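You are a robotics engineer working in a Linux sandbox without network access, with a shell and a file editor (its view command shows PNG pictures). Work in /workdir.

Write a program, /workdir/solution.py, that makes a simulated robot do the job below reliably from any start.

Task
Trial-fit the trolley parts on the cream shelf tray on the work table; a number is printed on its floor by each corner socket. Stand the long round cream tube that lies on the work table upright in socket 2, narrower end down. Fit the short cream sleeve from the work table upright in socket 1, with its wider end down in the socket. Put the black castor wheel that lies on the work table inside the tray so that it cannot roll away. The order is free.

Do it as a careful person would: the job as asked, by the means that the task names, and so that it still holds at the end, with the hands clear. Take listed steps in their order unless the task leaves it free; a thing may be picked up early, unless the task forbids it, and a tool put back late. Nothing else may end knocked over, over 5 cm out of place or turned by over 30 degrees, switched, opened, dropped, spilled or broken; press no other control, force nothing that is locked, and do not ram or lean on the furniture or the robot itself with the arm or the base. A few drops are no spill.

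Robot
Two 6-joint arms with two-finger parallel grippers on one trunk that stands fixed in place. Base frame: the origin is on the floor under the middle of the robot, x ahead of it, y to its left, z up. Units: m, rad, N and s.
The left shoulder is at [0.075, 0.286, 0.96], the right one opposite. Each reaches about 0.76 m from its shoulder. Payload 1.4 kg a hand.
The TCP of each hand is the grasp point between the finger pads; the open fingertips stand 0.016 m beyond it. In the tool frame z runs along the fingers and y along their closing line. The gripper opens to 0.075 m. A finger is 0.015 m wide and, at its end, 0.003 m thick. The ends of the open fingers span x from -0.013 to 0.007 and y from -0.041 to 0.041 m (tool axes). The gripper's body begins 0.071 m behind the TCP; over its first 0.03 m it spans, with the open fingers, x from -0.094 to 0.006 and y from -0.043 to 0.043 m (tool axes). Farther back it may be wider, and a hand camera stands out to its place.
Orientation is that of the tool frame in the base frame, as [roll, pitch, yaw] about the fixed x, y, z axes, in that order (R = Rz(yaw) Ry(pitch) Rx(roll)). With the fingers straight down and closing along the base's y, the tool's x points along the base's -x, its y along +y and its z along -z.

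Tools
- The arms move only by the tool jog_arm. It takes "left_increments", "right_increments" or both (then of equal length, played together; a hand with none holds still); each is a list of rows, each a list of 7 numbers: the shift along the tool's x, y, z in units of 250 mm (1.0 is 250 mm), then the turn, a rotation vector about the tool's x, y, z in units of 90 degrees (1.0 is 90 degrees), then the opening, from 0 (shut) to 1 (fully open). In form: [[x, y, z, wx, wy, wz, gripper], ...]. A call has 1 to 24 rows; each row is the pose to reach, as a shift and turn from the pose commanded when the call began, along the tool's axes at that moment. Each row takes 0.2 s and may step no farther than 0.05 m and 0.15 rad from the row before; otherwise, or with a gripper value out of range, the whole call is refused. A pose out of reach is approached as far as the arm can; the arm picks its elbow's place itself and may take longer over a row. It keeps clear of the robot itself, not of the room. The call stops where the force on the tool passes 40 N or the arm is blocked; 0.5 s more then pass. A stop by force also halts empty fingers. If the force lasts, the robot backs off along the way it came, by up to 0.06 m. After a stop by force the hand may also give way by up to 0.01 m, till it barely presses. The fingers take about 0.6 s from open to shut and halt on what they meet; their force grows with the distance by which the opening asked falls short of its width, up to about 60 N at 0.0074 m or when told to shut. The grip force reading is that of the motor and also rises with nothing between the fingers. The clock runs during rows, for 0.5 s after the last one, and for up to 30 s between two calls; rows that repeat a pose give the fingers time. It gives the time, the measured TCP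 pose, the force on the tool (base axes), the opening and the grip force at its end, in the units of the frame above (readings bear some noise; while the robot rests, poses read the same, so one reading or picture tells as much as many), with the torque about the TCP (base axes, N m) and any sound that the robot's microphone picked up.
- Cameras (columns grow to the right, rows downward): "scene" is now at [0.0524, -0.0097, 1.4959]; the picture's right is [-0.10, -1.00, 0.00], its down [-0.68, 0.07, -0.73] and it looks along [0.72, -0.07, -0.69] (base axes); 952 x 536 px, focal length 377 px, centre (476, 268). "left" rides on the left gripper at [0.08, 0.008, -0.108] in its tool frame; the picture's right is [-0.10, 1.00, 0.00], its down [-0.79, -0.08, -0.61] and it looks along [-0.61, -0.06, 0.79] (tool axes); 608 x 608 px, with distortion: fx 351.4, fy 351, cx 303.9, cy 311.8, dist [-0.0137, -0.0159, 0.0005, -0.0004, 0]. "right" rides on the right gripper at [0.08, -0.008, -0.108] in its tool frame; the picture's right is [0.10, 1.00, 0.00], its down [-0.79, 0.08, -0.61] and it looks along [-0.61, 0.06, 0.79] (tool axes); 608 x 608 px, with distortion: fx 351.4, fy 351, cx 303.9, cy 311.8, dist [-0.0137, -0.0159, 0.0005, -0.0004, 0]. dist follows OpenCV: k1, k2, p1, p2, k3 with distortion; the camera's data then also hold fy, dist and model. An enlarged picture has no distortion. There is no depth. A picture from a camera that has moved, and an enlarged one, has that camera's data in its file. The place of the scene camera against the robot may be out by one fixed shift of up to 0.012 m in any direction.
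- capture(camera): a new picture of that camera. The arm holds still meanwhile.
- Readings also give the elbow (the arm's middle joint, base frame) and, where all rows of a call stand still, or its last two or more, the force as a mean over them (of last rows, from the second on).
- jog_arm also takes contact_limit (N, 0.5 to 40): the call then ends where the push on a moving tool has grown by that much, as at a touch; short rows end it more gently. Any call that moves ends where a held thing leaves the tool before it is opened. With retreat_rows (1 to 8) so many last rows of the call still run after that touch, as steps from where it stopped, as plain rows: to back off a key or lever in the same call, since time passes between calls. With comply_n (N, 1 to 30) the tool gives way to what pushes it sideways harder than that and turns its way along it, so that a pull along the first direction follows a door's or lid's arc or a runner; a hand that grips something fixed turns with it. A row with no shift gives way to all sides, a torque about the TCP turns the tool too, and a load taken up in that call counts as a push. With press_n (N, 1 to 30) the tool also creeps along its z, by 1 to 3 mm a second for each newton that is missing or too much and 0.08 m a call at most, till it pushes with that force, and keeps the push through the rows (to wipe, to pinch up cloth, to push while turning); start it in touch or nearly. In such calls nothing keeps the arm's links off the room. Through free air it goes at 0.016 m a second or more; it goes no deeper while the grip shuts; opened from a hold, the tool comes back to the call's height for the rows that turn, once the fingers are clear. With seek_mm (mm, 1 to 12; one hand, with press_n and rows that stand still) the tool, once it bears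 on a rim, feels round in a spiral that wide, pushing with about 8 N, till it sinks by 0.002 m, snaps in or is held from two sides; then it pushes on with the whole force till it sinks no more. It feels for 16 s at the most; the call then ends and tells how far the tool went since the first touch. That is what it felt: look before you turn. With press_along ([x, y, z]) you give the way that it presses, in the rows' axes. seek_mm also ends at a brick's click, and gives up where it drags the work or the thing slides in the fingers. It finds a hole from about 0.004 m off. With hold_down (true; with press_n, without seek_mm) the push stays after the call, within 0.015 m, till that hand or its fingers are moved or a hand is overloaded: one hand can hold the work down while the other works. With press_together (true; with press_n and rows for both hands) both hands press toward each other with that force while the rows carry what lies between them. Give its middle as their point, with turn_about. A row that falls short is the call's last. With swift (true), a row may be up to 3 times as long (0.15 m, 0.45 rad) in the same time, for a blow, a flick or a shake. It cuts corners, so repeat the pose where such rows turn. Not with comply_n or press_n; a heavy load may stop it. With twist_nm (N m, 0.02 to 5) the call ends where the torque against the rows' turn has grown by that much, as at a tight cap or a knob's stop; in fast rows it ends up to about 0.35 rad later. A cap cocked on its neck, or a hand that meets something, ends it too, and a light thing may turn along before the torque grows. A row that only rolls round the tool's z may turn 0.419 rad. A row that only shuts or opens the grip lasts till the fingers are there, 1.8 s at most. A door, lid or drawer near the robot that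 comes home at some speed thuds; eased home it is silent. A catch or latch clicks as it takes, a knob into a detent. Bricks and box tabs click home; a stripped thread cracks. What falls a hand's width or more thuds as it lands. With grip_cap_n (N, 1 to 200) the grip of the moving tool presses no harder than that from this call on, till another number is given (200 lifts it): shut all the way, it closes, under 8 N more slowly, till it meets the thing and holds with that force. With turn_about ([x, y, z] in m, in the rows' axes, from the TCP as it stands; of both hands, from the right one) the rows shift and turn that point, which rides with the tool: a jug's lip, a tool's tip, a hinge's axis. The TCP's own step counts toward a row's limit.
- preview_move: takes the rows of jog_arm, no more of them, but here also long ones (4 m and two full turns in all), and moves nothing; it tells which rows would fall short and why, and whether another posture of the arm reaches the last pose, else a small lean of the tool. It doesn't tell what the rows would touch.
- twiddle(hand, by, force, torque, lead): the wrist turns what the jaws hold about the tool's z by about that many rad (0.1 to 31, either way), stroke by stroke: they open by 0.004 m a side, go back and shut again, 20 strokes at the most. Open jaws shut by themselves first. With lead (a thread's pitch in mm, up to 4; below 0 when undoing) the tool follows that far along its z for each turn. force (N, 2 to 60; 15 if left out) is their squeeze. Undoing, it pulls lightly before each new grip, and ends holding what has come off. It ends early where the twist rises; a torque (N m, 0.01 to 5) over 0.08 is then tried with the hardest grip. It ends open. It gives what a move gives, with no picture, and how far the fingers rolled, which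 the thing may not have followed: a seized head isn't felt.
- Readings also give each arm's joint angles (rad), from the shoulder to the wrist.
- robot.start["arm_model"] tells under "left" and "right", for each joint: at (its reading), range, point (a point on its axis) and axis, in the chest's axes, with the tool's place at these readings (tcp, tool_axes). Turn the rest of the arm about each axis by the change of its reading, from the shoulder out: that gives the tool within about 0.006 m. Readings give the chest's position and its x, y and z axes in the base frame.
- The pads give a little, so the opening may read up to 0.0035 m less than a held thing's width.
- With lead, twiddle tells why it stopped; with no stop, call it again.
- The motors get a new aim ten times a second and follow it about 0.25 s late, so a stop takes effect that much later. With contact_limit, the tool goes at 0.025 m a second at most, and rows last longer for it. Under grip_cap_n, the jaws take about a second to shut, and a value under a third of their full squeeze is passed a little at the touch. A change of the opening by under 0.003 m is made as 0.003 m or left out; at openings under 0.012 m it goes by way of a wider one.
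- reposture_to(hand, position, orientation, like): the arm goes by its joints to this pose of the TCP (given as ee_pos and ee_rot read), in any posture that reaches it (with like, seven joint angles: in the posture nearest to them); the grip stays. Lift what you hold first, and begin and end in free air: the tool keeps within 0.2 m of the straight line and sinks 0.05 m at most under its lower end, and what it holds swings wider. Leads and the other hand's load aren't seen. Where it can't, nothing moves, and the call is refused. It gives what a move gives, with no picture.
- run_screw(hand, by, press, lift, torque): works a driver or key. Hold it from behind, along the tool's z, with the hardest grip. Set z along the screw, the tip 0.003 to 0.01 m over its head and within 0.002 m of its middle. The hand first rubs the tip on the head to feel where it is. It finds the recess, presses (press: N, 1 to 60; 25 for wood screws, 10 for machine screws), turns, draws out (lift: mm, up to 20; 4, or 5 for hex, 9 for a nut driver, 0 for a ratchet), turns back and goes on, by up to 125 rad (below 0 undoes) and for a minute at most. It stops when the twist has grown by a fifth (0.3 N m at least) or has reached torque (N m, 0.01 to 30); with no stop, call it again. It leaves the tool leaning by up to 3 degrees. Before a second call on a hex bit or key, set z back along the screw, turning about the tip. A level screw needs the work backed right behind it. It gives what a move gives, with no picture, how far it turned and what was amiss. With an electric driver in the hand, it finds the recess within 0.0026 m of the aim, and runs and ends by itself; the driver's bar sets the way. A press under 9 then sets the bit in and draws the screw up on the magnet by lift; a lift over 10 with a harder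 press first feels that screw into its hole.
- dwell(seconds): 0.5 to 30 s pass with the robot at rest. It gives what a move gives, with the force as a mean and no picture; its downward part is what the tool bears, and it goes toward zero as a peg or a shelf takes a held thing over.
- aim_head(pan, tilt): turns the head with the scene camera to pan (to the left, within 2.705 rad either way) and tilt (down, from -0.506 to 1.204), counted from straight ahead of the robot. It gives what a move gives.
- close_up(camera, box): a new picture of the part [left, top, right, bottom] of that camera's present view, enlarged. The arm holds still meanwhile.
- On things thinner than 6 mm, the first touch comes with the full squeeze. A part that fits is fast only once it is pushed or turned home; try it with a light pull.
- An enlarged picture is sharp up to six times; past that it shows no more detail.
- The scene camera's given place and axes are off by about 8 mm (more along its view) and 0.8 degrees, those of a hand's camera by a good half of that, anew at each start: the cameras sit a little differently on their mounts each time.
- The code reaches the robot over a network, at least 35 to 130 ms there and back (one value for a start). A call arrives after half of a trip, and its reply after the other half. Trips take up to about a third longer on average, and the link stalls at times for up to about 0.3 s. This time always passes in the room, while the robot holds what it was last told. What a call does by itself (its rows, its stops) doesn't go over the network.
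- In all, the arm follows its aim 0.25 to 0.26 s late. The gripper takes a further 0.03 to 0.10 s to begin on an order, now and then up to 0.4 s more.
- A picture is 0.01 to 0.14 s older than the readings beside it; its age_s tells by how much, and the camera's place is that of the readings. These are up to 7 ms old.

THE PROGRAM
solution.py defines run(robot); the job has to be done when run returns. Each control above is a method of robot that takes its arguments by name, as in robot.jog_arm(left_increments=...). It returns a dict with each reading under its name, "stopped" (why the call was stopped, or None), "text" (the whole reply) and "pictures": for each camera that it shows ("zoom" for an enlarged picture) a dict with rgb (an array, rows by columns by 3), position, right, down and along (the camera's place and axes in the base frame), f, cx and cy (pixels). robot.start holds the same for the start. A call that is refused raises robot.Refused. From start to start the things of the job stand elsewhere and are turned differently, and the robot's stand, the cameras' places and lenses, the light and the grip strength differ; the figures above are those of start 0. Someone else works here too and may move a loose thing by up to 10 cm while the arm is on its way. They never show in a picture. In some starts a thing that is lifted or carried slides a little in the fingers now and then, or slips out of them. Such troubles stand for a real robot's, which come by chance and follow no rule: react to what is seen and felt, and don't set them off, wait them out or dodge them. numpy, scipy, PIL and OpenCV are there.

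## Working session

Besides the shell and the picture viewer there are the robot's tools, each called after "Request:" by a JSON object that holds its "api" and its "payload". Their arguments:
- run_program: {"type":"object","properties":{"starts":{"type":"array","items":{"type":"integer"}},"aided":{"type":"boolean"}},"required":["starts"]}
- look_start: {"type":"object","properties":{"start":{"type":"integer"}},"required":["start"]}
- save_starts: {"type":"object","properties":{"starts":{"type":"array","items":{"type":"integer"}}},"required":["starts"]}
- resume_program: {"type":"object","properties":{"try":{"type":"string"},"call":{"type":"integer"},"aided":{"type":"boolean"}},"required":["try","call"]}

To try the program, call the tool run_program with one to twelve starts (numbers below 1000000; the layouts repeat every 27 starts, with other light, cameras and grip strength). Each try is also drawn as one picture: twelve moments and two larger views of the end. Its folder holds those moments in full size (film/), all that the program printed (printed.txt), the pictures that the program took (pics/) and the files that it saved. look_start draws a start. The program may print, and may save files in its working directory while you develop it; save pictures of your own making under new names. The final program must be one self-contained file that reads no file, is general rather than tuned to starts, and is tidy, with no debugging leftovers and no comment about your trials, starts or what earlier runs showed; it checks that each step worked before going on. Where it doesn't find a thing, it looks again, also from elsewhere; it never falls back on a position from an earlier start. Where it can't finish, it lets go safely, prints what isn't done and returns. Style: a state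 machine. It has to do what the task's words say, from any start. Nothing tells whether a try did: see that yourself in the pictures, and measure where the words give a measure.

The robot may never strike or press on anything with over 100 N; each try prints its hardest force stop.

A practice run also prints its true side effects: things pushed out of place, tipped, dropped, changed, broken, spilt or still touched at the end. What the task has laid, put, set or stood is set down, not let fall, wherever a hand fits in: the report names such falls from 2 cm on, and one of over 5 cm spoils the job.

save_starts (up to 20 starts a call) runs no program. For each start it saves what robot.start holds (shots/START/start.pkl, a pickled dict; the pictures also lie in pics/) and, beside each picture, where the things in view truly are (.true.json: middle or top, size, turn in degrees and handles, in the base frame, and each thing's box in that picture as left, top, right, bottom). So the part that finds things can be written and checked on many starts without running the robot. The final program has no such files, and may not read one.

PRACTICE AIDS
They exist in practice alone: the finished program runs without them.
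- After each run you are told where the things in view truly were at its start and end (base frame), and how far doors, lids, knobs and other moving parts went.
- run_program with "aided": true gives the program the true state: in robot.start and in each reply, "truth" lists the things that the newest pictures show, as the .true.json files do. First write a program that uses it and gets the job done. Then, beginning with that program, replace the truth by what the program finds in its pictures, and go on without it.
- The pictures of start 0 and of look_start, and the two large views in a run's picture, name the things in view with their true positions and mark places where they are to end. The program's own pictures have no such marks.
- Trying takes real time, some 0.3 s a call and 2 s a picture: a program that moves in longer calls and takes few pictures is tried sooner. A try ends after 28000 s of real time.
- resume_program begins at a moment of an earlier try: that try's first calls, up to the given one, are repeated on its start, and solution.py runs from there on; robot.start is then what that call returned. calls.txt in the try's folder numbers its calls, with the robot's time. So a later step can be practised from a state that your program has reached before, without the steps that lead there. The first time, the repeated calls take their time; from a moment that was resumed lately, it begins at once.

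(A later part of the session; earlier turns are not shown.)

View /tmp/m.png

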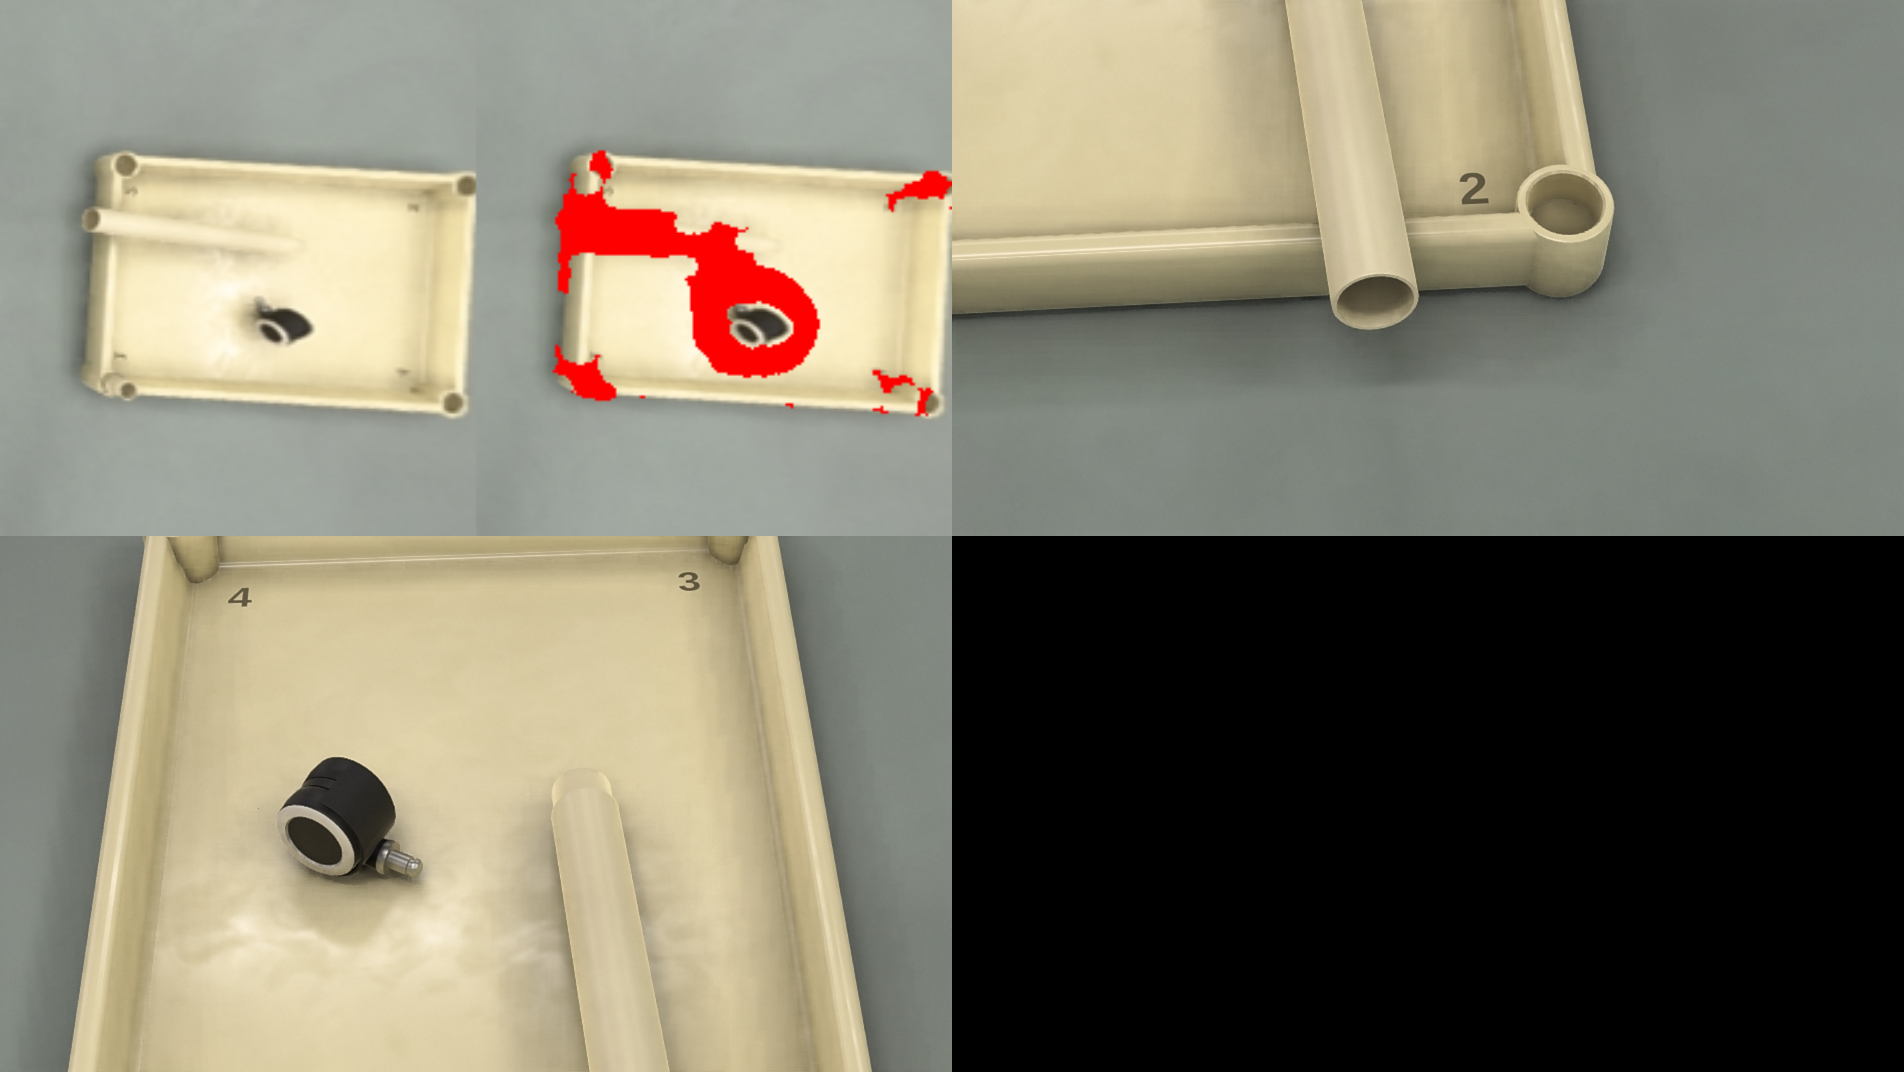

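```bash
cd /workdir && sed -n '/move short sleeve PICK right/,/TROUBLE the left hand/p' runs/027_start134/log.txt | grep -vE 'cand|sight Round|off |lower|sockets' | cut -c1-165 | awk 'NR<45 || NR>0' | head -120 | sed -n '1,200p' | grep -vE 'castor wheel \[|trolley post \[' | tail -n +8 | head -90
```

```text
[107].    jog 5 [19.6, 35.2, -25.6] miss [-0.8, -0.8, -0.3] [0.4, 0.4, 0.7]
[109].    jog 4 [12.2, 23.8, -20.7] miss [-1.6, -1.1, -0.9] [-1.1, -4.7, 1.5]
[111].    jog 1 [0.0, 0.0, 0.0] miss [0.2, 1.4, 1.1] [-1.1, -4.4, 0.8]
[112].    jog 8 [0.0, 0.0, 80.0] miss [-0.4, -1.0, -17.4] [-1.1, -0.9, -2.0]
[113]   held (0.82, [39.0, -0.6, 33.3], [0.0, 0.6, 0.0]) 0.0253
[113] == CARRY_TO_SOCKET
[113]   hold [27.5, 20.1] [-2.4, -0.4, 31.2]
[113]   spots [(156, 16), (146, 40), (131, 65), (154, 14), (155, 38), (151, 62)]
[114].    jog 24 [298.0, -203.2, 8.7] miss [-0.5, 6.5, 19.8] [-3.8, -1.1, -0.3]
[115].    jog 10 [70.7, -127.3, 0.2] miss [0.5, 5.9, 19.4] [-10.2, -2.3, -0.7]
[116].    jog 5 [-0.5, -5.9, -37.4] miss [-0.2, 1.3, 3.0] [2.6, 1.8, 2.2]
[117]   held (0.84, [39.0, -0.5, 33.3], [-0.0, -0.1, -0.0]) 0.0253
[117]   sight Tray (0.87, [-10.5, 2.4, -2.5], [0.1, 1.9, -0.1])
[117]   miss rtz [-4.8, -0.9, 24.9] [0.8, -2.0, 0.0] skew [-0.3, 2.5, 0.5] [2.6, 1.8, 2.2]
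[117] == LINE_UP
[118].    jog 8 [4.2, 2.3, -6.8] miss [-1.0, -2.4, -16.4] [9.5, 2.2, -0.3]
[120]   held (0.85, [38.7, -0.4, 33.6], [-0.2, 0.1, 0.2]) 0.0253
[120]   sight Tray (0.87, [-1.6, 0.9, 0.7], [0.1, 0.6, -0.1])
[120]   miss rtz [-5.5, -3.1, 0.5] [-0.3, 1.7, 0.0] skew [-0.4, 2.7, 0.6] [9.5, 2.2, -0.3]
[121].    jog 9 [1.1, 3.6, 8.4] miss [0.2, -1.5, -2.2] [8.8, 2.4, -0.9]
[123]   held (0.86, [39.0, -0.4, 33.2], [-0.2, -0.2, 0.3]) 0.0253
[123]   sight Tray (0.81, [-0.1, 2.5, -0.5], [-0.1, 0.3, 0.1])
[123]   miss rtz [-2.5, -4.0, 6.3] [-0.0, -0.3, 0.0] skew [-0.3, 2.7, 0.5] [8.8, 2.4, -0.9]
[124].    jog 8 [-0.3, 4.0, 2.7] miss [0.2, -1.2, 8.6] [3.8, 1.0, -0.1]
[126]   held (0.86, [38.9, -0.4, 33.4], [0.0, 0.6, -0.0]) 0.0253
[126]   sight Tray (0.84, [0.5, 0.7, -0.0], [0.1, 0.3, -0.1])
[126]   miss rtz [-1.7, -1.9, 18.1] [0.1, -0.5, 0.0] skew [-0.4, 2.6, 0.5] [3.8, 1.0, -0.1]
[127].    jog 7 [-0.3, 1.8, -9.1] miss [-0.2, -0.6, -8.4] [10.8, 3.0, -0.1]
[129]   held (0.83, [39.2, -0.5, 33.0], [-0.0, 0.7, 0.0]) 0.0253
[129]   sight Tray (0.78, [-1.3, 0.2, 0.6], [0.6, 4.0, -0.7])
[129]   miss rtz [-3.8, -0.6, -0.2] [1.1, -2.4, 0.0] skew [-0.7, -1.2, 0.9] [10.8, 3.0, -0.1]
[130].    jog 9 [3.7, 2.1, 9.4] miss [-0.4, -0.4, 19.4] [-6.2, -2.2, 0.0]
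[130] SHORT , approached as far as the arm can: row 2 (row 2: the arm is stretched; short by 0.005 m and 0.0 rad)
[132]   held (0.82, [39.0, -0.3, 33.2], [-0.1, -0.2, 0.1]) 0.0253
[132]   sight Tray (0.19, [1.0, 1.3, -2.2], [-1.1, -3.8, 1.5])
[132] TROUBLE the socket isn't where it was seen
[132] == RECOVER
[133].    jog 6 [0.0, 0.0, 50.0] miss [-3.3, -0.8, -50.2] [0.2, -0.6, 0.3]
[133] SHORT , approached as far as the arm can: row 2 (row 2: the arm is stretched; short by 0.011 m and 0.0 rad)
[133] TROUBLE the right hand fell short of its way
[133] == RECOVER
[134].    jog 4 [0.0, 0.0, -8.0] miss [-2.0, -0.5, -9.7] [-3.6, -0.9, -1.4]
[135].    jog 4 [0.0, 0.0, -8.0] miss [0.9, 0.0, 1.6] [7.7, 2.9, -1.4]
[136].    jog 4 [0.0, 0.0, -8.0] miss [0.0, 0.5, 4.2] [-3.6, -1.6, -0.6]
[137].    jog 4 [0.0, 0.0, -8.0] miss [3.6, 0.8, 4.2] [8.5, 1.7, -0.2]
[138].    jog 4 [0.0, 0.0, -8.0] miss [-0.2, 0.1, -0.9] [8.8, 1.7, -0.8]
[139].    jog 4 [0.0, 0.0, -8.0] miss [1.5, 0.3, 3.6] [12.4, 3.4, 1.6]
[140].    jog 4 [0.0, 0.0, -8.0] miss [0.3, 0.2, 6.5] [9.4, 2.3, 1.8]
[141].    jog 4 [0.0, 0.0, -8.0] miss [1.3, 0.4, 7.0] [7.8, 2.1, 2.2]
[141] == RELEASE
[142]   release short sleeve ([0.734, -0.114, 0.814], 0)
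[143].    jog 1 [0.0, 0.0, 0.0] miss [0.4, -1.4, 0.7] [-0.1, 0.2, 0.3]
[144]   released ([0.734, -0.114, 0.814], 0)
[145].    jog 8 [-64.2, -17.6, 44.4] miss [-4.3, -0.1, -19.5] [6.9, 1.3, -0.1]
[145] == SURVEY
[146].    jog 24 [-148.1, -405.0, 54.1] miss [3.3, 2.7, -0.2] [0.0, -0.1, -1.0]
[147].    jog 24 [-331.4, -108.3, 53.3] miss [1.4, 0.0, -3.4] [3.3, -4.8, 2.0]
[148].    jog 19 [-174.8, 107.0, 37.9] miss [0.8, -3.3, -3.8] [0.1, -3.7, 1.1]
[157] tray [509.9, 91.9, 805.0] 79.4 0.8 {1: 0, 2: 1, 3: 2, 4: 3} from home [3.3, -0.6, 0.0] 0.4 true [0.521, 0.097, 0.771]
[157]    short sleeve [724.7, -115.7, 815.6] q 0.68 lean 0.8 head 20.7 err [-9.3, -1.7, 1.6] 0  [-0.9, 0.4, -16.4]
[157] == CHOOSE
[157] move short sleeve PICK right [0.05 0.01 1.06 1.5  0.  ] [565.0, 0.0, 770.5] [0.1, -0.8, -20.7] False
[157] == PICK
[158].    jog 24 [266.6, -109.5, -59.8] miss [-5.8, 5.6, -0.1] [-3.1, 3.6, -1.6]
[159].    jog 24 [314.3, 210.7, -49.8] miss [-6.0, 0.3, 2.6] [-6.7, 0.5, 0.7]
[160].    jog 17 [66.4, 293.1, -27.3] miss [0.2, -1.3, 7.7] [-1.1, -0.8, 1.6]
[162].    jog 6 [39.6, 20.2, -20.2] miss [0.4, -0.5, -0.3] [-2.6, -0.8, 1.5]
[164].    jog 4 [27.0, 11.1, -18.1] miss [0.9, 0.4, 1.5] [-8.0, -3.1, 1.9]
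[166].    jog 1 [0.0, 0.0, 0.0] miss [0.4, 0.7, 1.1] [-5.3, -1.4, 1.6]
[166] == PUSH_HOME
[168]   depth (0.84, [-0.6, 0.7, 17.3]) by readings [-0.4, 0.1, 16.1] true (17.5, 1, [0.733, -0.114, 0.785])
[169].    jog 24 [-0.0, -0.0, -4.0] miss [-0.4, 1.0, 0.4] [-7.0, -1.9, 0.7]
[169]   pushed 22 [-0.4, 1.0, -3.6] [0.0, 0.2, 0.1] [-7.0, -1.9, 0.7]
[171]   depth (0.81, [-0.2, -0.0, 20.6]) by readings [-0.3, -0.5, 19.7] true (20.5, 0, [0.733, -0.113, 0.785])
[171] == RELEASE
[172]   release short sleeve ([0.733, -0.113, 0.811], 0)
[173].    jog 1 [0.0, 0.0, 0.0] miss [0.2, -0.4, 0.8] [0.8, -0.4, 0.4]
[174]   released ([0.733, -0.113, 0.811], 0)
[175].    jog 8 [-65.0, -25.0, 39.4] miss [-2.0, 3.1, -18.4] [4.9, 1.7, -1.6]
[175] == SURVEY
[176].    jog 24 [-139.4, -401.7, 52.3] miss [2.7, 0.3, -0.9] [-2.2, 0.9, -1.4]
[177].    jog 24 [-332.5, -110.3, 55.8] miss [3.2, -5.2, -3.8] [1.5, -2.6, 1.5]
[178].    jog 19 [-177.5, 111.7, 42.6] miss [0.2, -7.7, -5.4] [0.2, -3.6, 2.2]
[190] tray [509.3, 93.2, 805.0] 79.5 0.79 {1: 0, 2: 1, 3: 2, 4: 3} from home [2.7, 0.7, 0.0] 0.5 true [0.521, 0.099, 0.771]
[190]    short sleeve [724.9, -114.6, 811.3] q 0.62 lean 0.5 head -12.8 err [-8.1, -1.6, 0.3] 0 DONE [-0.3, 0.1, -20.7]
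[190] == CHOOSE
[190] move long tube SLIDE_TRAY left [0.06 0.   1.15 0.   1.  ] [489.3, 93.2, 805.0] [0.0, -0.0, 8.6] False
[190] == SLIDE_TRAY
[190] slide left [-20.0, 0.0, 0.0] [0.0, -0.0, 8.6] at [246.2, 91.1, 798.0]
[191].    jog 24 [226.5, -40.8, -54.9] miss [-1.3, 3.7, 4.8] [-0.6, 0.4, 0.9]
```

```bash
cd /workdir; wc -l dev/src/*.py; cat dev/src/00_head.py dev/src/10_shapes.py
```

```text
   65 dev/src/00_head.py
  219 dev/src/10_shapes.py
  244 dev/src/20_vision.py
  308 dev/src/30_survey.py
  140 dev/src/40_kinematics.py
  230 dev/src/50_plan.py
  240 dev/src/60_arm.py
  393 dev/src/70_job.py
 1839 total
"""Trial-fit the trolley parts on the shelf tray.

The head camera surveys the table before every step. The step is planned from that survey, and the
camera on the working hand guides each grasp and each fit. All things are found by fitting the
outlines of their shapes to edges in the pictures.
"""
import contextlib
import itertools
from dataclasses import dataclass, field, replace
from enum import Enum, auto

import cv2
import numpy as np
from scipy.optimize import least_squares
from scipy.spatial.transform import Rotation

TABLE = 0.76
FLOOR = TABLE + 0.011
RIM = TABLE + 0.045
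SOCKET_DEPTH = 0.02
SNUG_DEPTH = 0.016  # a tube slides in this far; the rest takes a firm push
UP = np.array([0.0, 0.0, 1.0])
FLAT = np.array([1.0, 1.0, 0.0])


def norm(v):
    return np.linalg.norm(v, axis=-1)


def unit(v):
    return v / np.maximum(norm(v), 1e-12)[..., None]


def turn_by(vector):
    vector = np.asarray(vector, float)
    return Rotation.from_rotvec(vector.reshape(-1, 3)).as_matrix().reshape(*vector.shape, 3)


def turn_about(axis, angle):
    """Rotation about the x (0), y (1) or z (2) axis; `angle` may be an array."""
    return turn_by(np.multiply.outer(angle, np.eye(3)[axis]))


def turn_vector(rotation):
    return Rotation.from_matrix(rotation).as_rotvec()


def angle_between(a, b):
    return np.arctan2(norm(np.cross(a, b)), a @ b)


def turn_onto(a, b):
    """The smallest rotation that takes direction a to direction b."""
    return turn_by(unit(np.cross(a, b) + np.cross(a, [6e-10, 8e-10, 0.0])) * angle_between(a, b))


def leaning(heading, lean):
    """A frame whose z leans from the vertical toward `heading`, with its x pointing downhill."""
    return turn_about(2, heading) @ turn_about(1, lean)


def circle(count):
    return np.arange(count) * 2 * np.pi / count


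# ---------------------------------------------------------------- shapes of the things

def slab_distance(a, b):
    """Signed distance to a region bounded in two ways, from the signed distances to each bound."""
    return np.hypot(np.maximum(a, 0), np.maximum(b, 0)) + np.minimum(np.maximum(a, b), 0)


def ring_edges(radius, height, polarity, count=36):
    """Points, tangents and polarity on a circle; polarity 1 means darker inside, seen from above."""
    angle = circle(count)
    c, s, zero = np.cos(angle), np.sin(angle), np.zeros(count)
    return np.stack([radius * c, radius * s, zero + height], 1), np.stack([-s, c, zero], 1), zero + polarity


def line_edges(start, end, polarity=0):
    way = np.subtract(end, start)
    count = int(np.clip(norm(way) / 0.0015, 6, 110))
    along = (np.arange(count)[:, None] + 0.5) / count
    return start + along * way, np.tile(unit(way), (count, 1)), np.full(count, polarity)


def side_edges(radius, low, high, eye):
    """The two outlines of a cylinder about z."""
    spread = np.arccos(min(radius / max(np.hypot(eye[0], eye[1]), 1e-6), 1.0))
    sides = [np.arctan2(eye[1], eye[0]) + s * spread for s in (-1, 1)]
    feet = [np.array([radius * np.cos(a), radius * np.sin(a), 0.0]) for a in sides]
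    return [line_edges(foot + (low + 0.0012) * UP, foot + (high - 0.0012) * UP) for foot in feet]


def gather(pieces):
    groups = np.concatenate([np.full(len(piece[0]), i) for i, piece in enumerate(pieces)])
    return (*(np.concatenate(column) for column in zip(*pieces)), groups)


class Shape:
    bulge = 0.0  # how far pieces that the shape leaves out may stand out of it
    faint = 0.04  # the least contrast of its edges
    play = 0.0  # how far its edges may be from where the shape has them

    def distance(self, p):
        """Signed distance from its surface; a shape that is only an outline hides nothing."""
        return np.ones(p.shape[:-1])


class Round(Shape):
    """A stack of cylinders (radius, from, to) about z, with circles (radius, height, polarity) that show as edges."""

    def __init__(self, name, barrels, rings=()):
        self.name, self.barrels, self.rings = name, barrels, rings
        self.length = barrels[-1][2]
        self.radius = max(barrel[0] for barrel in barrels)
        low, high = barrels[0][1] + self.radius, self.length - self.radius
        self.spine = np.linspace(low, max(low, high), 2 + int(self.length / 0.025))[:, None] * UP
        self.skin = np.vstack([ring_edges(radius, height, 0, 16)[0] for radius, low, high in barrels
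                               for height in np.linspace(low, high, 2 + int((high - low) / 0.008))])

    def distance(self, p):
        r = np.hypot(p[..., 0], p[..., 1])
        return np.min([slab_distance(r - radius, np.abs(p[..., 2] - (low + high) / 2) - (high - low) / 2)
                       for radius, low, high in self.barrels], 0)

    def edges(self, eye):
        pieces = [ring_edges(radius, height, polarity * np.sign(eye[2] - height))
                  for radius, height, polarity in self.rings
                  if not polarity or abs(eye[2] - height) > 0.25 * norm(eye[:2])]
        for barrel in self.barrels:
            pieces += side_edges(*barrel, eye)
        return gather(pieces)


class Wheel(Round):
    """A black twin wheel about its middle, with a white ring on each face. Its hood and stem are left out."""
    bulge, faint, play = 0.02, 0.15, 0.001

    def edges(self, eye):
        near = np.sign(eye[2])
        pieces = [ring_edges(self.radius, -near * 0.016, near), *side_edges(self.radius, -0.018, 0.018, eye)]
        if abs(eye[2]) > self.length + 0.15 * norm(eye[:2]):
            pieces += [ring_edges(0.0222, near * 0.0213, -near), ring_edges(0.0155, near * 0.0213, near)]
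        else:
            pieces += [ring_edges(self.radius, near * self.length, 0)]
        return gather(pieces)


POST = Round("long tube", ((0.0156, 0, 0.02), (0.0175, 0.02, 0.34)),
             ((0.0156, 0, 0), (0.0138, 0, 1), (0.0175, 0.02, 0), (0.0175, 0.34, 0)))
SLEEVE = Round("short sleeve", ((0.0156, 0.0005, 0.0335), (0.0129, 0.0335, 0.0535)),
               ((0.0156, 0.0005, 0), (0.0156, 0.0335, 0), (0.0129, 0.0535, 0), (0.0117, 0.0535, 1)))
CASTOR = Wheel("castor wheel", ((0.0252, -0.021, 0.021),))
POST_SHOULDER = 2  # the group of edges where the long tube narrows
SOCKET_NUMBER = {SLEEVE: 1, POST: 2}


class Tray(Shape):
    """The tray about the middle of its rim, or about one socket, whose edges alone are then used."""
    CORNERS = np.array([[-0.165, -0.25, 0], [0.165, -0.25, 0], [0.165, 0.25, 0], [-0.165, 0.25, 0]])
    WALLS = np.linspace(CORNERS, np.roll(CORNERS, 1, 0), 10, endpoint=False).reshape(-1, 3)
    BORE, MOUTH, CHAMFER, BOSS, WALL = 0.0162, 0.0171, 0.0012, 0.021, 0.0083

    def __init__(self, corner=None):
        self.corners = range(4) if corner is None else [corner]
        self.about = np.zeros(3) if corner is None else self.CORNERS[corner]

    def outline(self, p):
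        """Level distance from the line through the four sockets, negative inside."""
        beyond = np.abs(p + self.about) - self.CORNERS[2]
        return slab_distance(beyond[..., 0], beyond[..., 1])

    def distance(self, p):
        r = norm((np.abs(p + self.about) - self.CORNERS[2])[..., :2])
        z, outline = p[..., 2], self.outline(p)
        wall = np.hypot(outline - self.WALL, np.maximum(z + self.WALL + 0.001, 0)) - self.WALL
        boss = slab_distance(r - self.BOSS + 0.001, z + 0.001) - 0.001
        solid = np.minimum(np.minimum(wall, boss), slab_distance(outline, z - FLOOR + RIM))
        bore = np.maximum(r - self.BORE - np.maximum(z + self.CHAMFER, 0), -SOCKET_DEPTH - z)
        return np.maximum(solid, -bore)

    def edges(self, eye):
        pieces = []
        for place in self.CORNERS[self.corners] - self.about:
            own = [ring_edges(self.MOUTH, 0, 1, 48), ring_edges(self.BORE, -self.CHAMFER, 1, 48),
                   ring_edges(0.0207, -0.0004, 0), *side_edges(self.BOSS, -0.03, -0.001, eye - place)]
            pieces += [(points + place, *rest) for points, *rest in own]
        return gather(pieces)


class Wall(Shape):
    """A stretch of the tray's wall along z, by its outer edge, with the darker table on the side of y."""

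    def edges(self, eye):
        return gather([line_edges((0, Tray.WALL, -0.07), (0, Tray.WALL, 0.07), -1)])


class Fingers(Shape):
    """The two fingers in the tool frame, `gap` apart."""
    OUTLINE = np.array([[-46.2, 0.7, -40.0], [-18.7, 0.7, 2.0], [-5.0, 0.7, 16.9], [6.0, 0.7, 15.6],
                        [6.0, 3.1, 15.0], [6.0, 8.0, -12.0], [6.0, 23.0, -48.0]]) / 1000

    def __init__(self, gap):
        self.outlines = [(self.OUTLINE + [0, gap / 2, 0]) * [1, side, 1] for side in (-1, 1)]

    def edges(self, eye):
        return gather([line_edges(a, b, polarity) for outline, polarity in zip(self.outlines, (1, -1))
                       for a, b in zip(outline, outline[1:])])


@dataclass
class Body:
    """A shape at a place; `support` tells for each group of its edges how well the pictures showed it."""
    shape: object
    origin: np.ndarray
    rotation: np.ndarray
    support: dict = field(default_factory=dict)

    @property
    def axis(self):
        return self.rotation[:, 2]

    @property
    def quality(self):
        return float(np.mean(list(self.support.values()))) if self.support else 0.0

    @property
    def lean(self):
        return angle_between(self.axis, UP)

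    @property
    def heading(self):
        return np.arctan2(self.axis[1], self.axis[0])

    def local(self, points):
        return (points - self.origin) @ self.rotation

    def world(self, points):
        return points @ self.rotation.T + self.origin

    def distance(self, points):
        return self.shape.distance(self.local(points))

    def moved(self, shift, turn=np.eye(3), about=None):
        about = self.origin if about is None else about
        return Body(self.shape, about + turn @ (self.origin - about) + shift, turn @ self.rotation, self.support)

    def inside(self, frame):
        """This body as seen from the frame of another."""
        return Body(self.shape, frame.local(self.origin), frame.rotation.T @ self.rotation, self.support)

    def carried_by(self, frame):
        """The reverse of `inside`."""
        return Body(self.shape, frame.world(self.origin), frame.rotation @ self.rotation, self.support)

    def turn_to(self, other):
        return turn_vector(other.rotation @ self.rotation.T)

    def toward(self, other, share):
        return self.moved(share * (other.origin - self.origin), turn_by(share * self.turn_to(other)))


def pose(origin, rotation):
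    return Body(None, np.array(origin, float), rotation)


def socket_of(tray, corner):
    return Body(Tray(corner), tray.world(Tray.CORNERS[corner]), tray.rotation)


def seated(shape, socket, depth=SOCKET_DEPTH):
    return Body(shape, socket.origin - depth * UP, np.eye(3))


def ground_under(tray, points):
    return np.where(tray.shape.outline(tray.local(points)) < 0, FLOOR, TABLE)


def rest_height(shape, lean):
    """Height of a part's origin over the ground that it rests on, with its axis leaning by `lean`."""
    return max(radius * np.sin(lean) - height * np.cos(lean) for radius, *ends in shape.barrels for height in ends)
```

```bash
cd /workdir; cat dev/src/20_vision.py
```

```text
# ---------------------------------------------------------------- pictures and edge fitting

RAY_STEPS = np.geomspace(0.0006, 0.1, 22)
WINDOWS = (0.003, 0.002, 0.0012, 0.0008, 0.0005)  # how far edges are sought in each round of a fit
FINE_WINDOWS = (0.001, 0.0006, 0.0004, 0.0003, 0.0002)
SEEN, SURE = 0.52, 0.68  # qualities from which a fit counts, and from which no better one is sought


class View:
    """One picture with the camera's geometry."""

    def __init__(self, picture):
        self.rgb = np.asarray(picture["rgb"])[..., :3].astype(np.float32)
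        u, _, vt = np.linalg.svd(np.array([picture[k] for k in ("right", "down", "along")], float))
        self.axes = u @ vt
        self.eye = np.array(picture["position"], float)
        self.focal = np.array([picture["f"], picture.get("fy", picture["f"])], float)
        self.centre = np.array([picture["cx"], picture["cy"]], float) - 0.5
        self.dist = np.array(picture.get("dist", np.zeros(5)), float)
        self.size = np.array(self.rgb.shape[1::-1])
        self.cache = {}

    def shift_frame(self, old, new):
        """Move the camera as it goes along with a frame from one place to another."""
        self.eye = new.world(old.local(self.eye))
        self.axes = self.axes @ old.rotation @ new.rotation.T
        return self

    @property
    def camera(self):
        return pose(self.eye, self.axes.T)

    def project(self, points):
        local = (np.asarray(points) - self.eye) @ self.axes.T
        flat = local[..., :2] / np.maximum(local[..., 2:], 1e-3)
        x, y = flat[..., 0], flat[..., 1]
        r2 = np.minimum(x * x + y * y, 2.0)
        k1, k2, p1, p2, k3 = self.dist
        gain = 1 + r2 * (k1 + r2 * (k2 + r2 * k3))
        bent = np.stack([x * gain + 2 * p1 * x * y + p2 * (r2 + 2 * x * x),
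                         y * gain + 2 * p2 * x * y + p1 * (r2 + 2 * y * y)], -1)
        return bent * self.focal + self.centre

    def ray(self, pixel):
        """Direction through a pixel, scaled to unit depth."""
        flat = (np.asarray(pixel, float) - self.centre) / self.focal
        r2 = np.sum(flat * flat, -1, keepdims=True)
        flat = flat / (1 + r2 * (self.dist[0] + r2 * self.dist[1]))
        return flat @ self.axes[:2] + self.axes[2]

    def on_level(self, pixel, height):
        ray = self.ray(pixel)
        return self.eye + ray * ((height - self.eye[2]) / np.minimum(ray[..., 2:], -1e-3))

    def depth(self, point):
        return (point - self.eye) @ self.axes[2]

    def pixels_per_metre(self, point):
        return self.focal[0] / max(self.depth(point), 0.03)

    def shows(self, points):
        pixels = self.project(points)
        return np.all((pixels >= 3) & (pixels < self.size - 3), -1) & (self.depth(points) > 0.02)

    def tones(self, blur):
        """Brightness and two colour differences, smoothed."""
        key = ("tones", round(blur, 1))
        if key not in self.cache:
            mix = np.array([[0.33, 0.5, 0.17], [0.8, 0.0, -0.8], [0.6, -0.6, 0.0]], np.float32)
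            self.cache[key] = cv2.GaussianBlur(self.rgb @ mix.T, (0, 0), key[1])
        return self.cache[key]

    def edge_maps(self, step):
        """For 16 directions, how clearly an edge runs across them, on a grid of `step` pixels."""
        key = ("edges", step)
        if key not in self.cache:
            tones = self.tones(0.6 * step + 0.3)[::step, ::step]
            level = tones[..., :1] + 25
            gx = cv2.Sobel(tones, cv2.CV_32F, 1, 0, scale=0.125) / level
            gy = cv2.Sobel(tones, cv2.CV_32F, 0, 1, scale=0.125) / level
            whole = np.sqrt((gx * gx + gy * gy).sum(-1)) + 0.015
            plain, rising = [], []
            for angle in np.arange(16) * np.pi / 8:
                across = gx * np.float32(np.cos(angle)) + gy * np.float32(np.sin(angle))
                size = np.sqrt((across * across).sum(-1))
                ahead, behind = (cv2.warpAffine(size, np.array([[1, 0, s * np.cos(angle)], [0, 1, s * np.sin(angle)]]),
                                                size.shape[::-1], borderMode=cv2.BORDER_REPLICATE) for s in (-2.5, 2.5))
                clear = np.maximum(size - 0.8 * np.minimum(ahead, behind), 0) / whole * (size / whole)
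                plain.append(clear)
                rising.append(clear * (across[..., 0] > 0))
            self.cache[key] = plain, rising
        return self.cache[key]


class HandView(View):
    """A picture from a hand's camera in the tool frame; the gripper hides what lies behind it."""
    BODY = np.array(list(itertools.product((-0.094, 0.007), (-0.075, 0.075), (-0.06, -0.09))))

    def __init__(self, picture, camera, gap):
        super().__init__(picture)
        self.eye, self.axes, self.gap = camera.origin, camera.rotation.T, gap
        fingers = [np.vstack([outline, outline[[0, -1]] - 0.025 * UP]) for outline in Fingers(gap).outlines]
        self.behind_fingers, self.behind_body = self.cover(fingers), self.cover([self.BODY])

    def cover(self, solids):
        mask = np.zeros(self.rgb.shape[:2], np.uint8)
        for corners in solids:
            hull = cv2.convexHull(self.project(corners).astype(np.int32))
            cv2.fillConvexPoly(mask, hull, 1)
            cv2.polylines(mask, [hull], True, 1, int(0.003 * self.pixels_per_metre(np.zeros(3))))
        return mask > 0

    def shows(self, points):
        u, v = np.clip(self.project(points), 0, self.size - 1).astype(int).T
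        aside = np.abs(points[:, 1]) > self.gap / 2 - 0.003
        return super().shows(points) & ~self.behind_body[v, u] & ~(self.behind_fingers[v, u] & aside)


def sample(image, pixels):
    pixels = pixels.astype(np.float32)
    return cv2.remap(image, pixels[..., 0], pixels[..., 1], cv2.INTER_LINEAR, borderMode=cv2.BORDER_REPLICATE)


def visible_edges(view, body, blockers=()):
    """Edge points of a body that the camera can see: place, pixel, normal, polarity and group."""
    eye = body.local(view.eye)
    points, tangents, polarity, group = body.shape.edges(eye)
    points, tangents = body.world(points), tangents @ body.rotation.T
    pixels = view.project(points)
    along = view.project(points + 1e-4 * tangents) - pixels
    length = np.linalg.norm(along, axis=1)
    keep = view.shows(points) & (length > 0.15e-4 * view.pixels_per_metre(body.origin))
    rays = points[:, None] + unit(view.eye - points)[:, None] * RAY_STEPS[:, None]
    keep &= body.distance(rays).min(1) > -2e-4
    for other in blockers:
        keep &= other.distance(rays).min(1) > 1e-3
    normals = np.stack([-along[:, 1], along[:, 0]], 1) / np.maximum(length, 1e-9)[:, None]
    return points[keep], pixels[keep], normals[keep], polarity[keep], group[keep]


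def match(view, guesses, reach, blockers=(), grain=0.0015, level=False):
    """Slide the outline of each guess over the picture by up to `reach` metres; best first.

    A guess keeps its distance from the camera, or with `level` its height.
    """
    scale = view.pixels_per_metre(guesses[0].origin)
    step = int(np.clip(round(scale * grain), 1, 4))
    n = int(np.ceil(reach * scale / step))
    maps = [[cv2.copyMakeBorder(m, n, n + 1, n, n + 1, cv2.BORDER_CONSTANT, value=0.15) for m in kind]
            for kind in view.edge_maps(step)]
    offsets = np.arange(-n, n + 1) / n
    pull = 0.04 * (offsets[:, None] ** 2 + offsets ** 2).astype(np.float32)
    found = []
    for guess in guesses:
        points, pixels, normals, polarity, group = visible_edges(view, guess, blockers)
        if len(points) < 12:
            continue
        turn = np.arctan2(normals[:, 1], normals[:, 0]) + np.pi * (polarity < 0)
        bins = np.round(turn * 8 / np.pi).astype(int) % 16
        weights = 1 / np.sqrt(np.bincount(group)[group] + 4.0)
        total = np.zeros_like(pull)
        for (u, v), b, signed, w in zip(np.round(pixels / step).astype(int), bins, polarity != 0, weights):
            cv2.scaleAdd(maps[int(signed)][b][v:v + 2 * n + 1, u:u + 2 * n + 1], w, total, total)
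        total = total / weights.sum() - pull
        v, u = np.unravel_index(total.argmax(), total.shape)
        middle = points.mean(0)
        pixel = view.project(middle) + step * np.array([u - n, v - n])
        there = view.on_level(pixel, middle[2]) if level else view.eye + view.ray(pixel) * view.depth(middle)
        found.append((float(total[v, u]), guess.moved(there - middle)))
    return [body for _, body in sorted(found, key=lambda item: -item[0])]


def find_edges(view, pixels, normals, polarity, window):
    """Offset along each normal to the likeliest edge within `window` pixels, and its contrast."""
    blur = float(np.clip(window / 5, 0.7, 3.0))
    offsets = np.linspace(-1.3 * window - 1, 1.3 * window + 1, 41)
    spacing = offsets[1] - offsets[0]
    line = pixels[:, None] + normals[:, None] * offsets[:, None]
    tangent = normals[:, None, ::-1] * [1, -1]
    profile = sum(sample(view.tones(blur), line + t * tangent) for t in (-2.4, -1.2, 0, 1.2, 2.4)) / 5
    slope = np.gradient(profile, spacing, axis=1)
    size = np.linalg.norm(slope, axis=2)
    size = np.where(polarity[:, None] * slope[..., 0] < 0, 0.2 * size, size)
    peak = (size[:, 1:-1] >= size[:, :-2]) & (size[:, 1:-1] > size[:, 2:])
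    rating = peak * size[:, 1:-1] * np.exp(-(offsets[1:-1] / window) ** 2)
    rows, best = np.arange(len(pixels)), rating.argmax(1) + 1
    before, at, after = (size[rows, best + d] for d in (-1, 0, 1))
    offset = offsets[best] + spacing * np.clip(0.5 * (before - after) / np.minimum(before - 2 * at + after, -1e-6), -1, 1)
    contrast = (rating.max(1) > 0) * (at - 0.7 * np.quantile(size, 0.25, axis=1))
    return offset, contrast * 2.5 * np.hypot(blur, 0.7) / (profile[rows, best, 0] + 25)


def fit(views, body, shift_sd, turn_sd, blockers=(), windows=WINDOWS):
    """Move a body until its edges lie on those in the pictures. Sets its `support` per edge group."""
    prior = 1 / np.concatenate([np.broadcast_to(shift_sd, 3), np.broadcast_to(turn_sd, 3)]) ** 2
    body, travelled = replace(body, support={}), np.zeros(6)
    for window in windows:
        rows = []
        for view in views:
            points, pixels, normals, polarity, group = visible_edges(view, body, blockers)
            if len(points) == 0:
                continue
            wide = max(max(window, 2 * body.shape.play) * view.pixels_per_metre(points.mean(0)), 1.5)
            offset, contrast = find_edges(view, pixels, normals, polarity, wide)
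            slide = np.stack([np.sum((view.project(points + 1e-5 * e) - pixels) * normals, 1) for e in np.eye(3)], 1) / 1e-5
            jacobian = np.hstack([slide, np.cross(points - body.origin, slide)])
            rows.append((jacobian / wide, offset / wide, contrast, group))
        if not rows:
            break
        jacobian, offset, contrast, group = (np.concatenate(column) for column in zip(*rows))
        trust = contrast ** 2 / (contrast ** 2 + 1.5 * body.shape.faint ** 2)
        change = np.zeros(6)
        for width in (1.0, 0.6, 0.35, 0.25):
            miss = offset - jacobian @ change
            weight = trust / (1 + (miss / width) ** 2) / 0.7 ** 2
            change = np.linalg.solve(jacobian.T @ (jacobian * weight[:, None]) + np.diag(prior),
                                     jacobian.T @ (weight * offset) - prior * travelled)
        travelled += change
        body = body.moved(change[:3], turn_by(change[3:]))
        hit = np.clip(contrast / body.shape.faint, 0, 1) ** 2 * np.exp(-((offset - jacobian @ change) / 0.5) ** 2)
        hit *= min(len(hit) / 60, 1)
        body.support = {int(g): float(hit[group == g].mean()) for g in np.unique(group) if (group == g).sum() >= 4}
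    return body


def sharpened(views, body, blockers):
    """A found body fitted more finely to an enlarged picture."""
    return replace(fit(views, body, 0.003, 0.03, blockers, FINE_WINDOWS), support=body.support)


def best_of(bodies, least=0.0):
    return max((body for body in bodies if body and body.quality > least), key=lambda body: body.quality, default=None)


def locate(views, guesses, reach, shift_sd, turn_sd, blockers=(), tries=4, grain=0.0015, level=False):
    """Match the guesses in the first picture and fit them to all: the likeliest `tries`, then on until one is sure."""
    best = None
    for count, body in enumerate(match(views[0], guesses, reach, blockers, grain, level), 1):
        best = best_of([best, fit(views, body, shift_sd, turn_sd, blockers)])
        if count >= tries and best and best.quality > SURE:
            break
    return best
```

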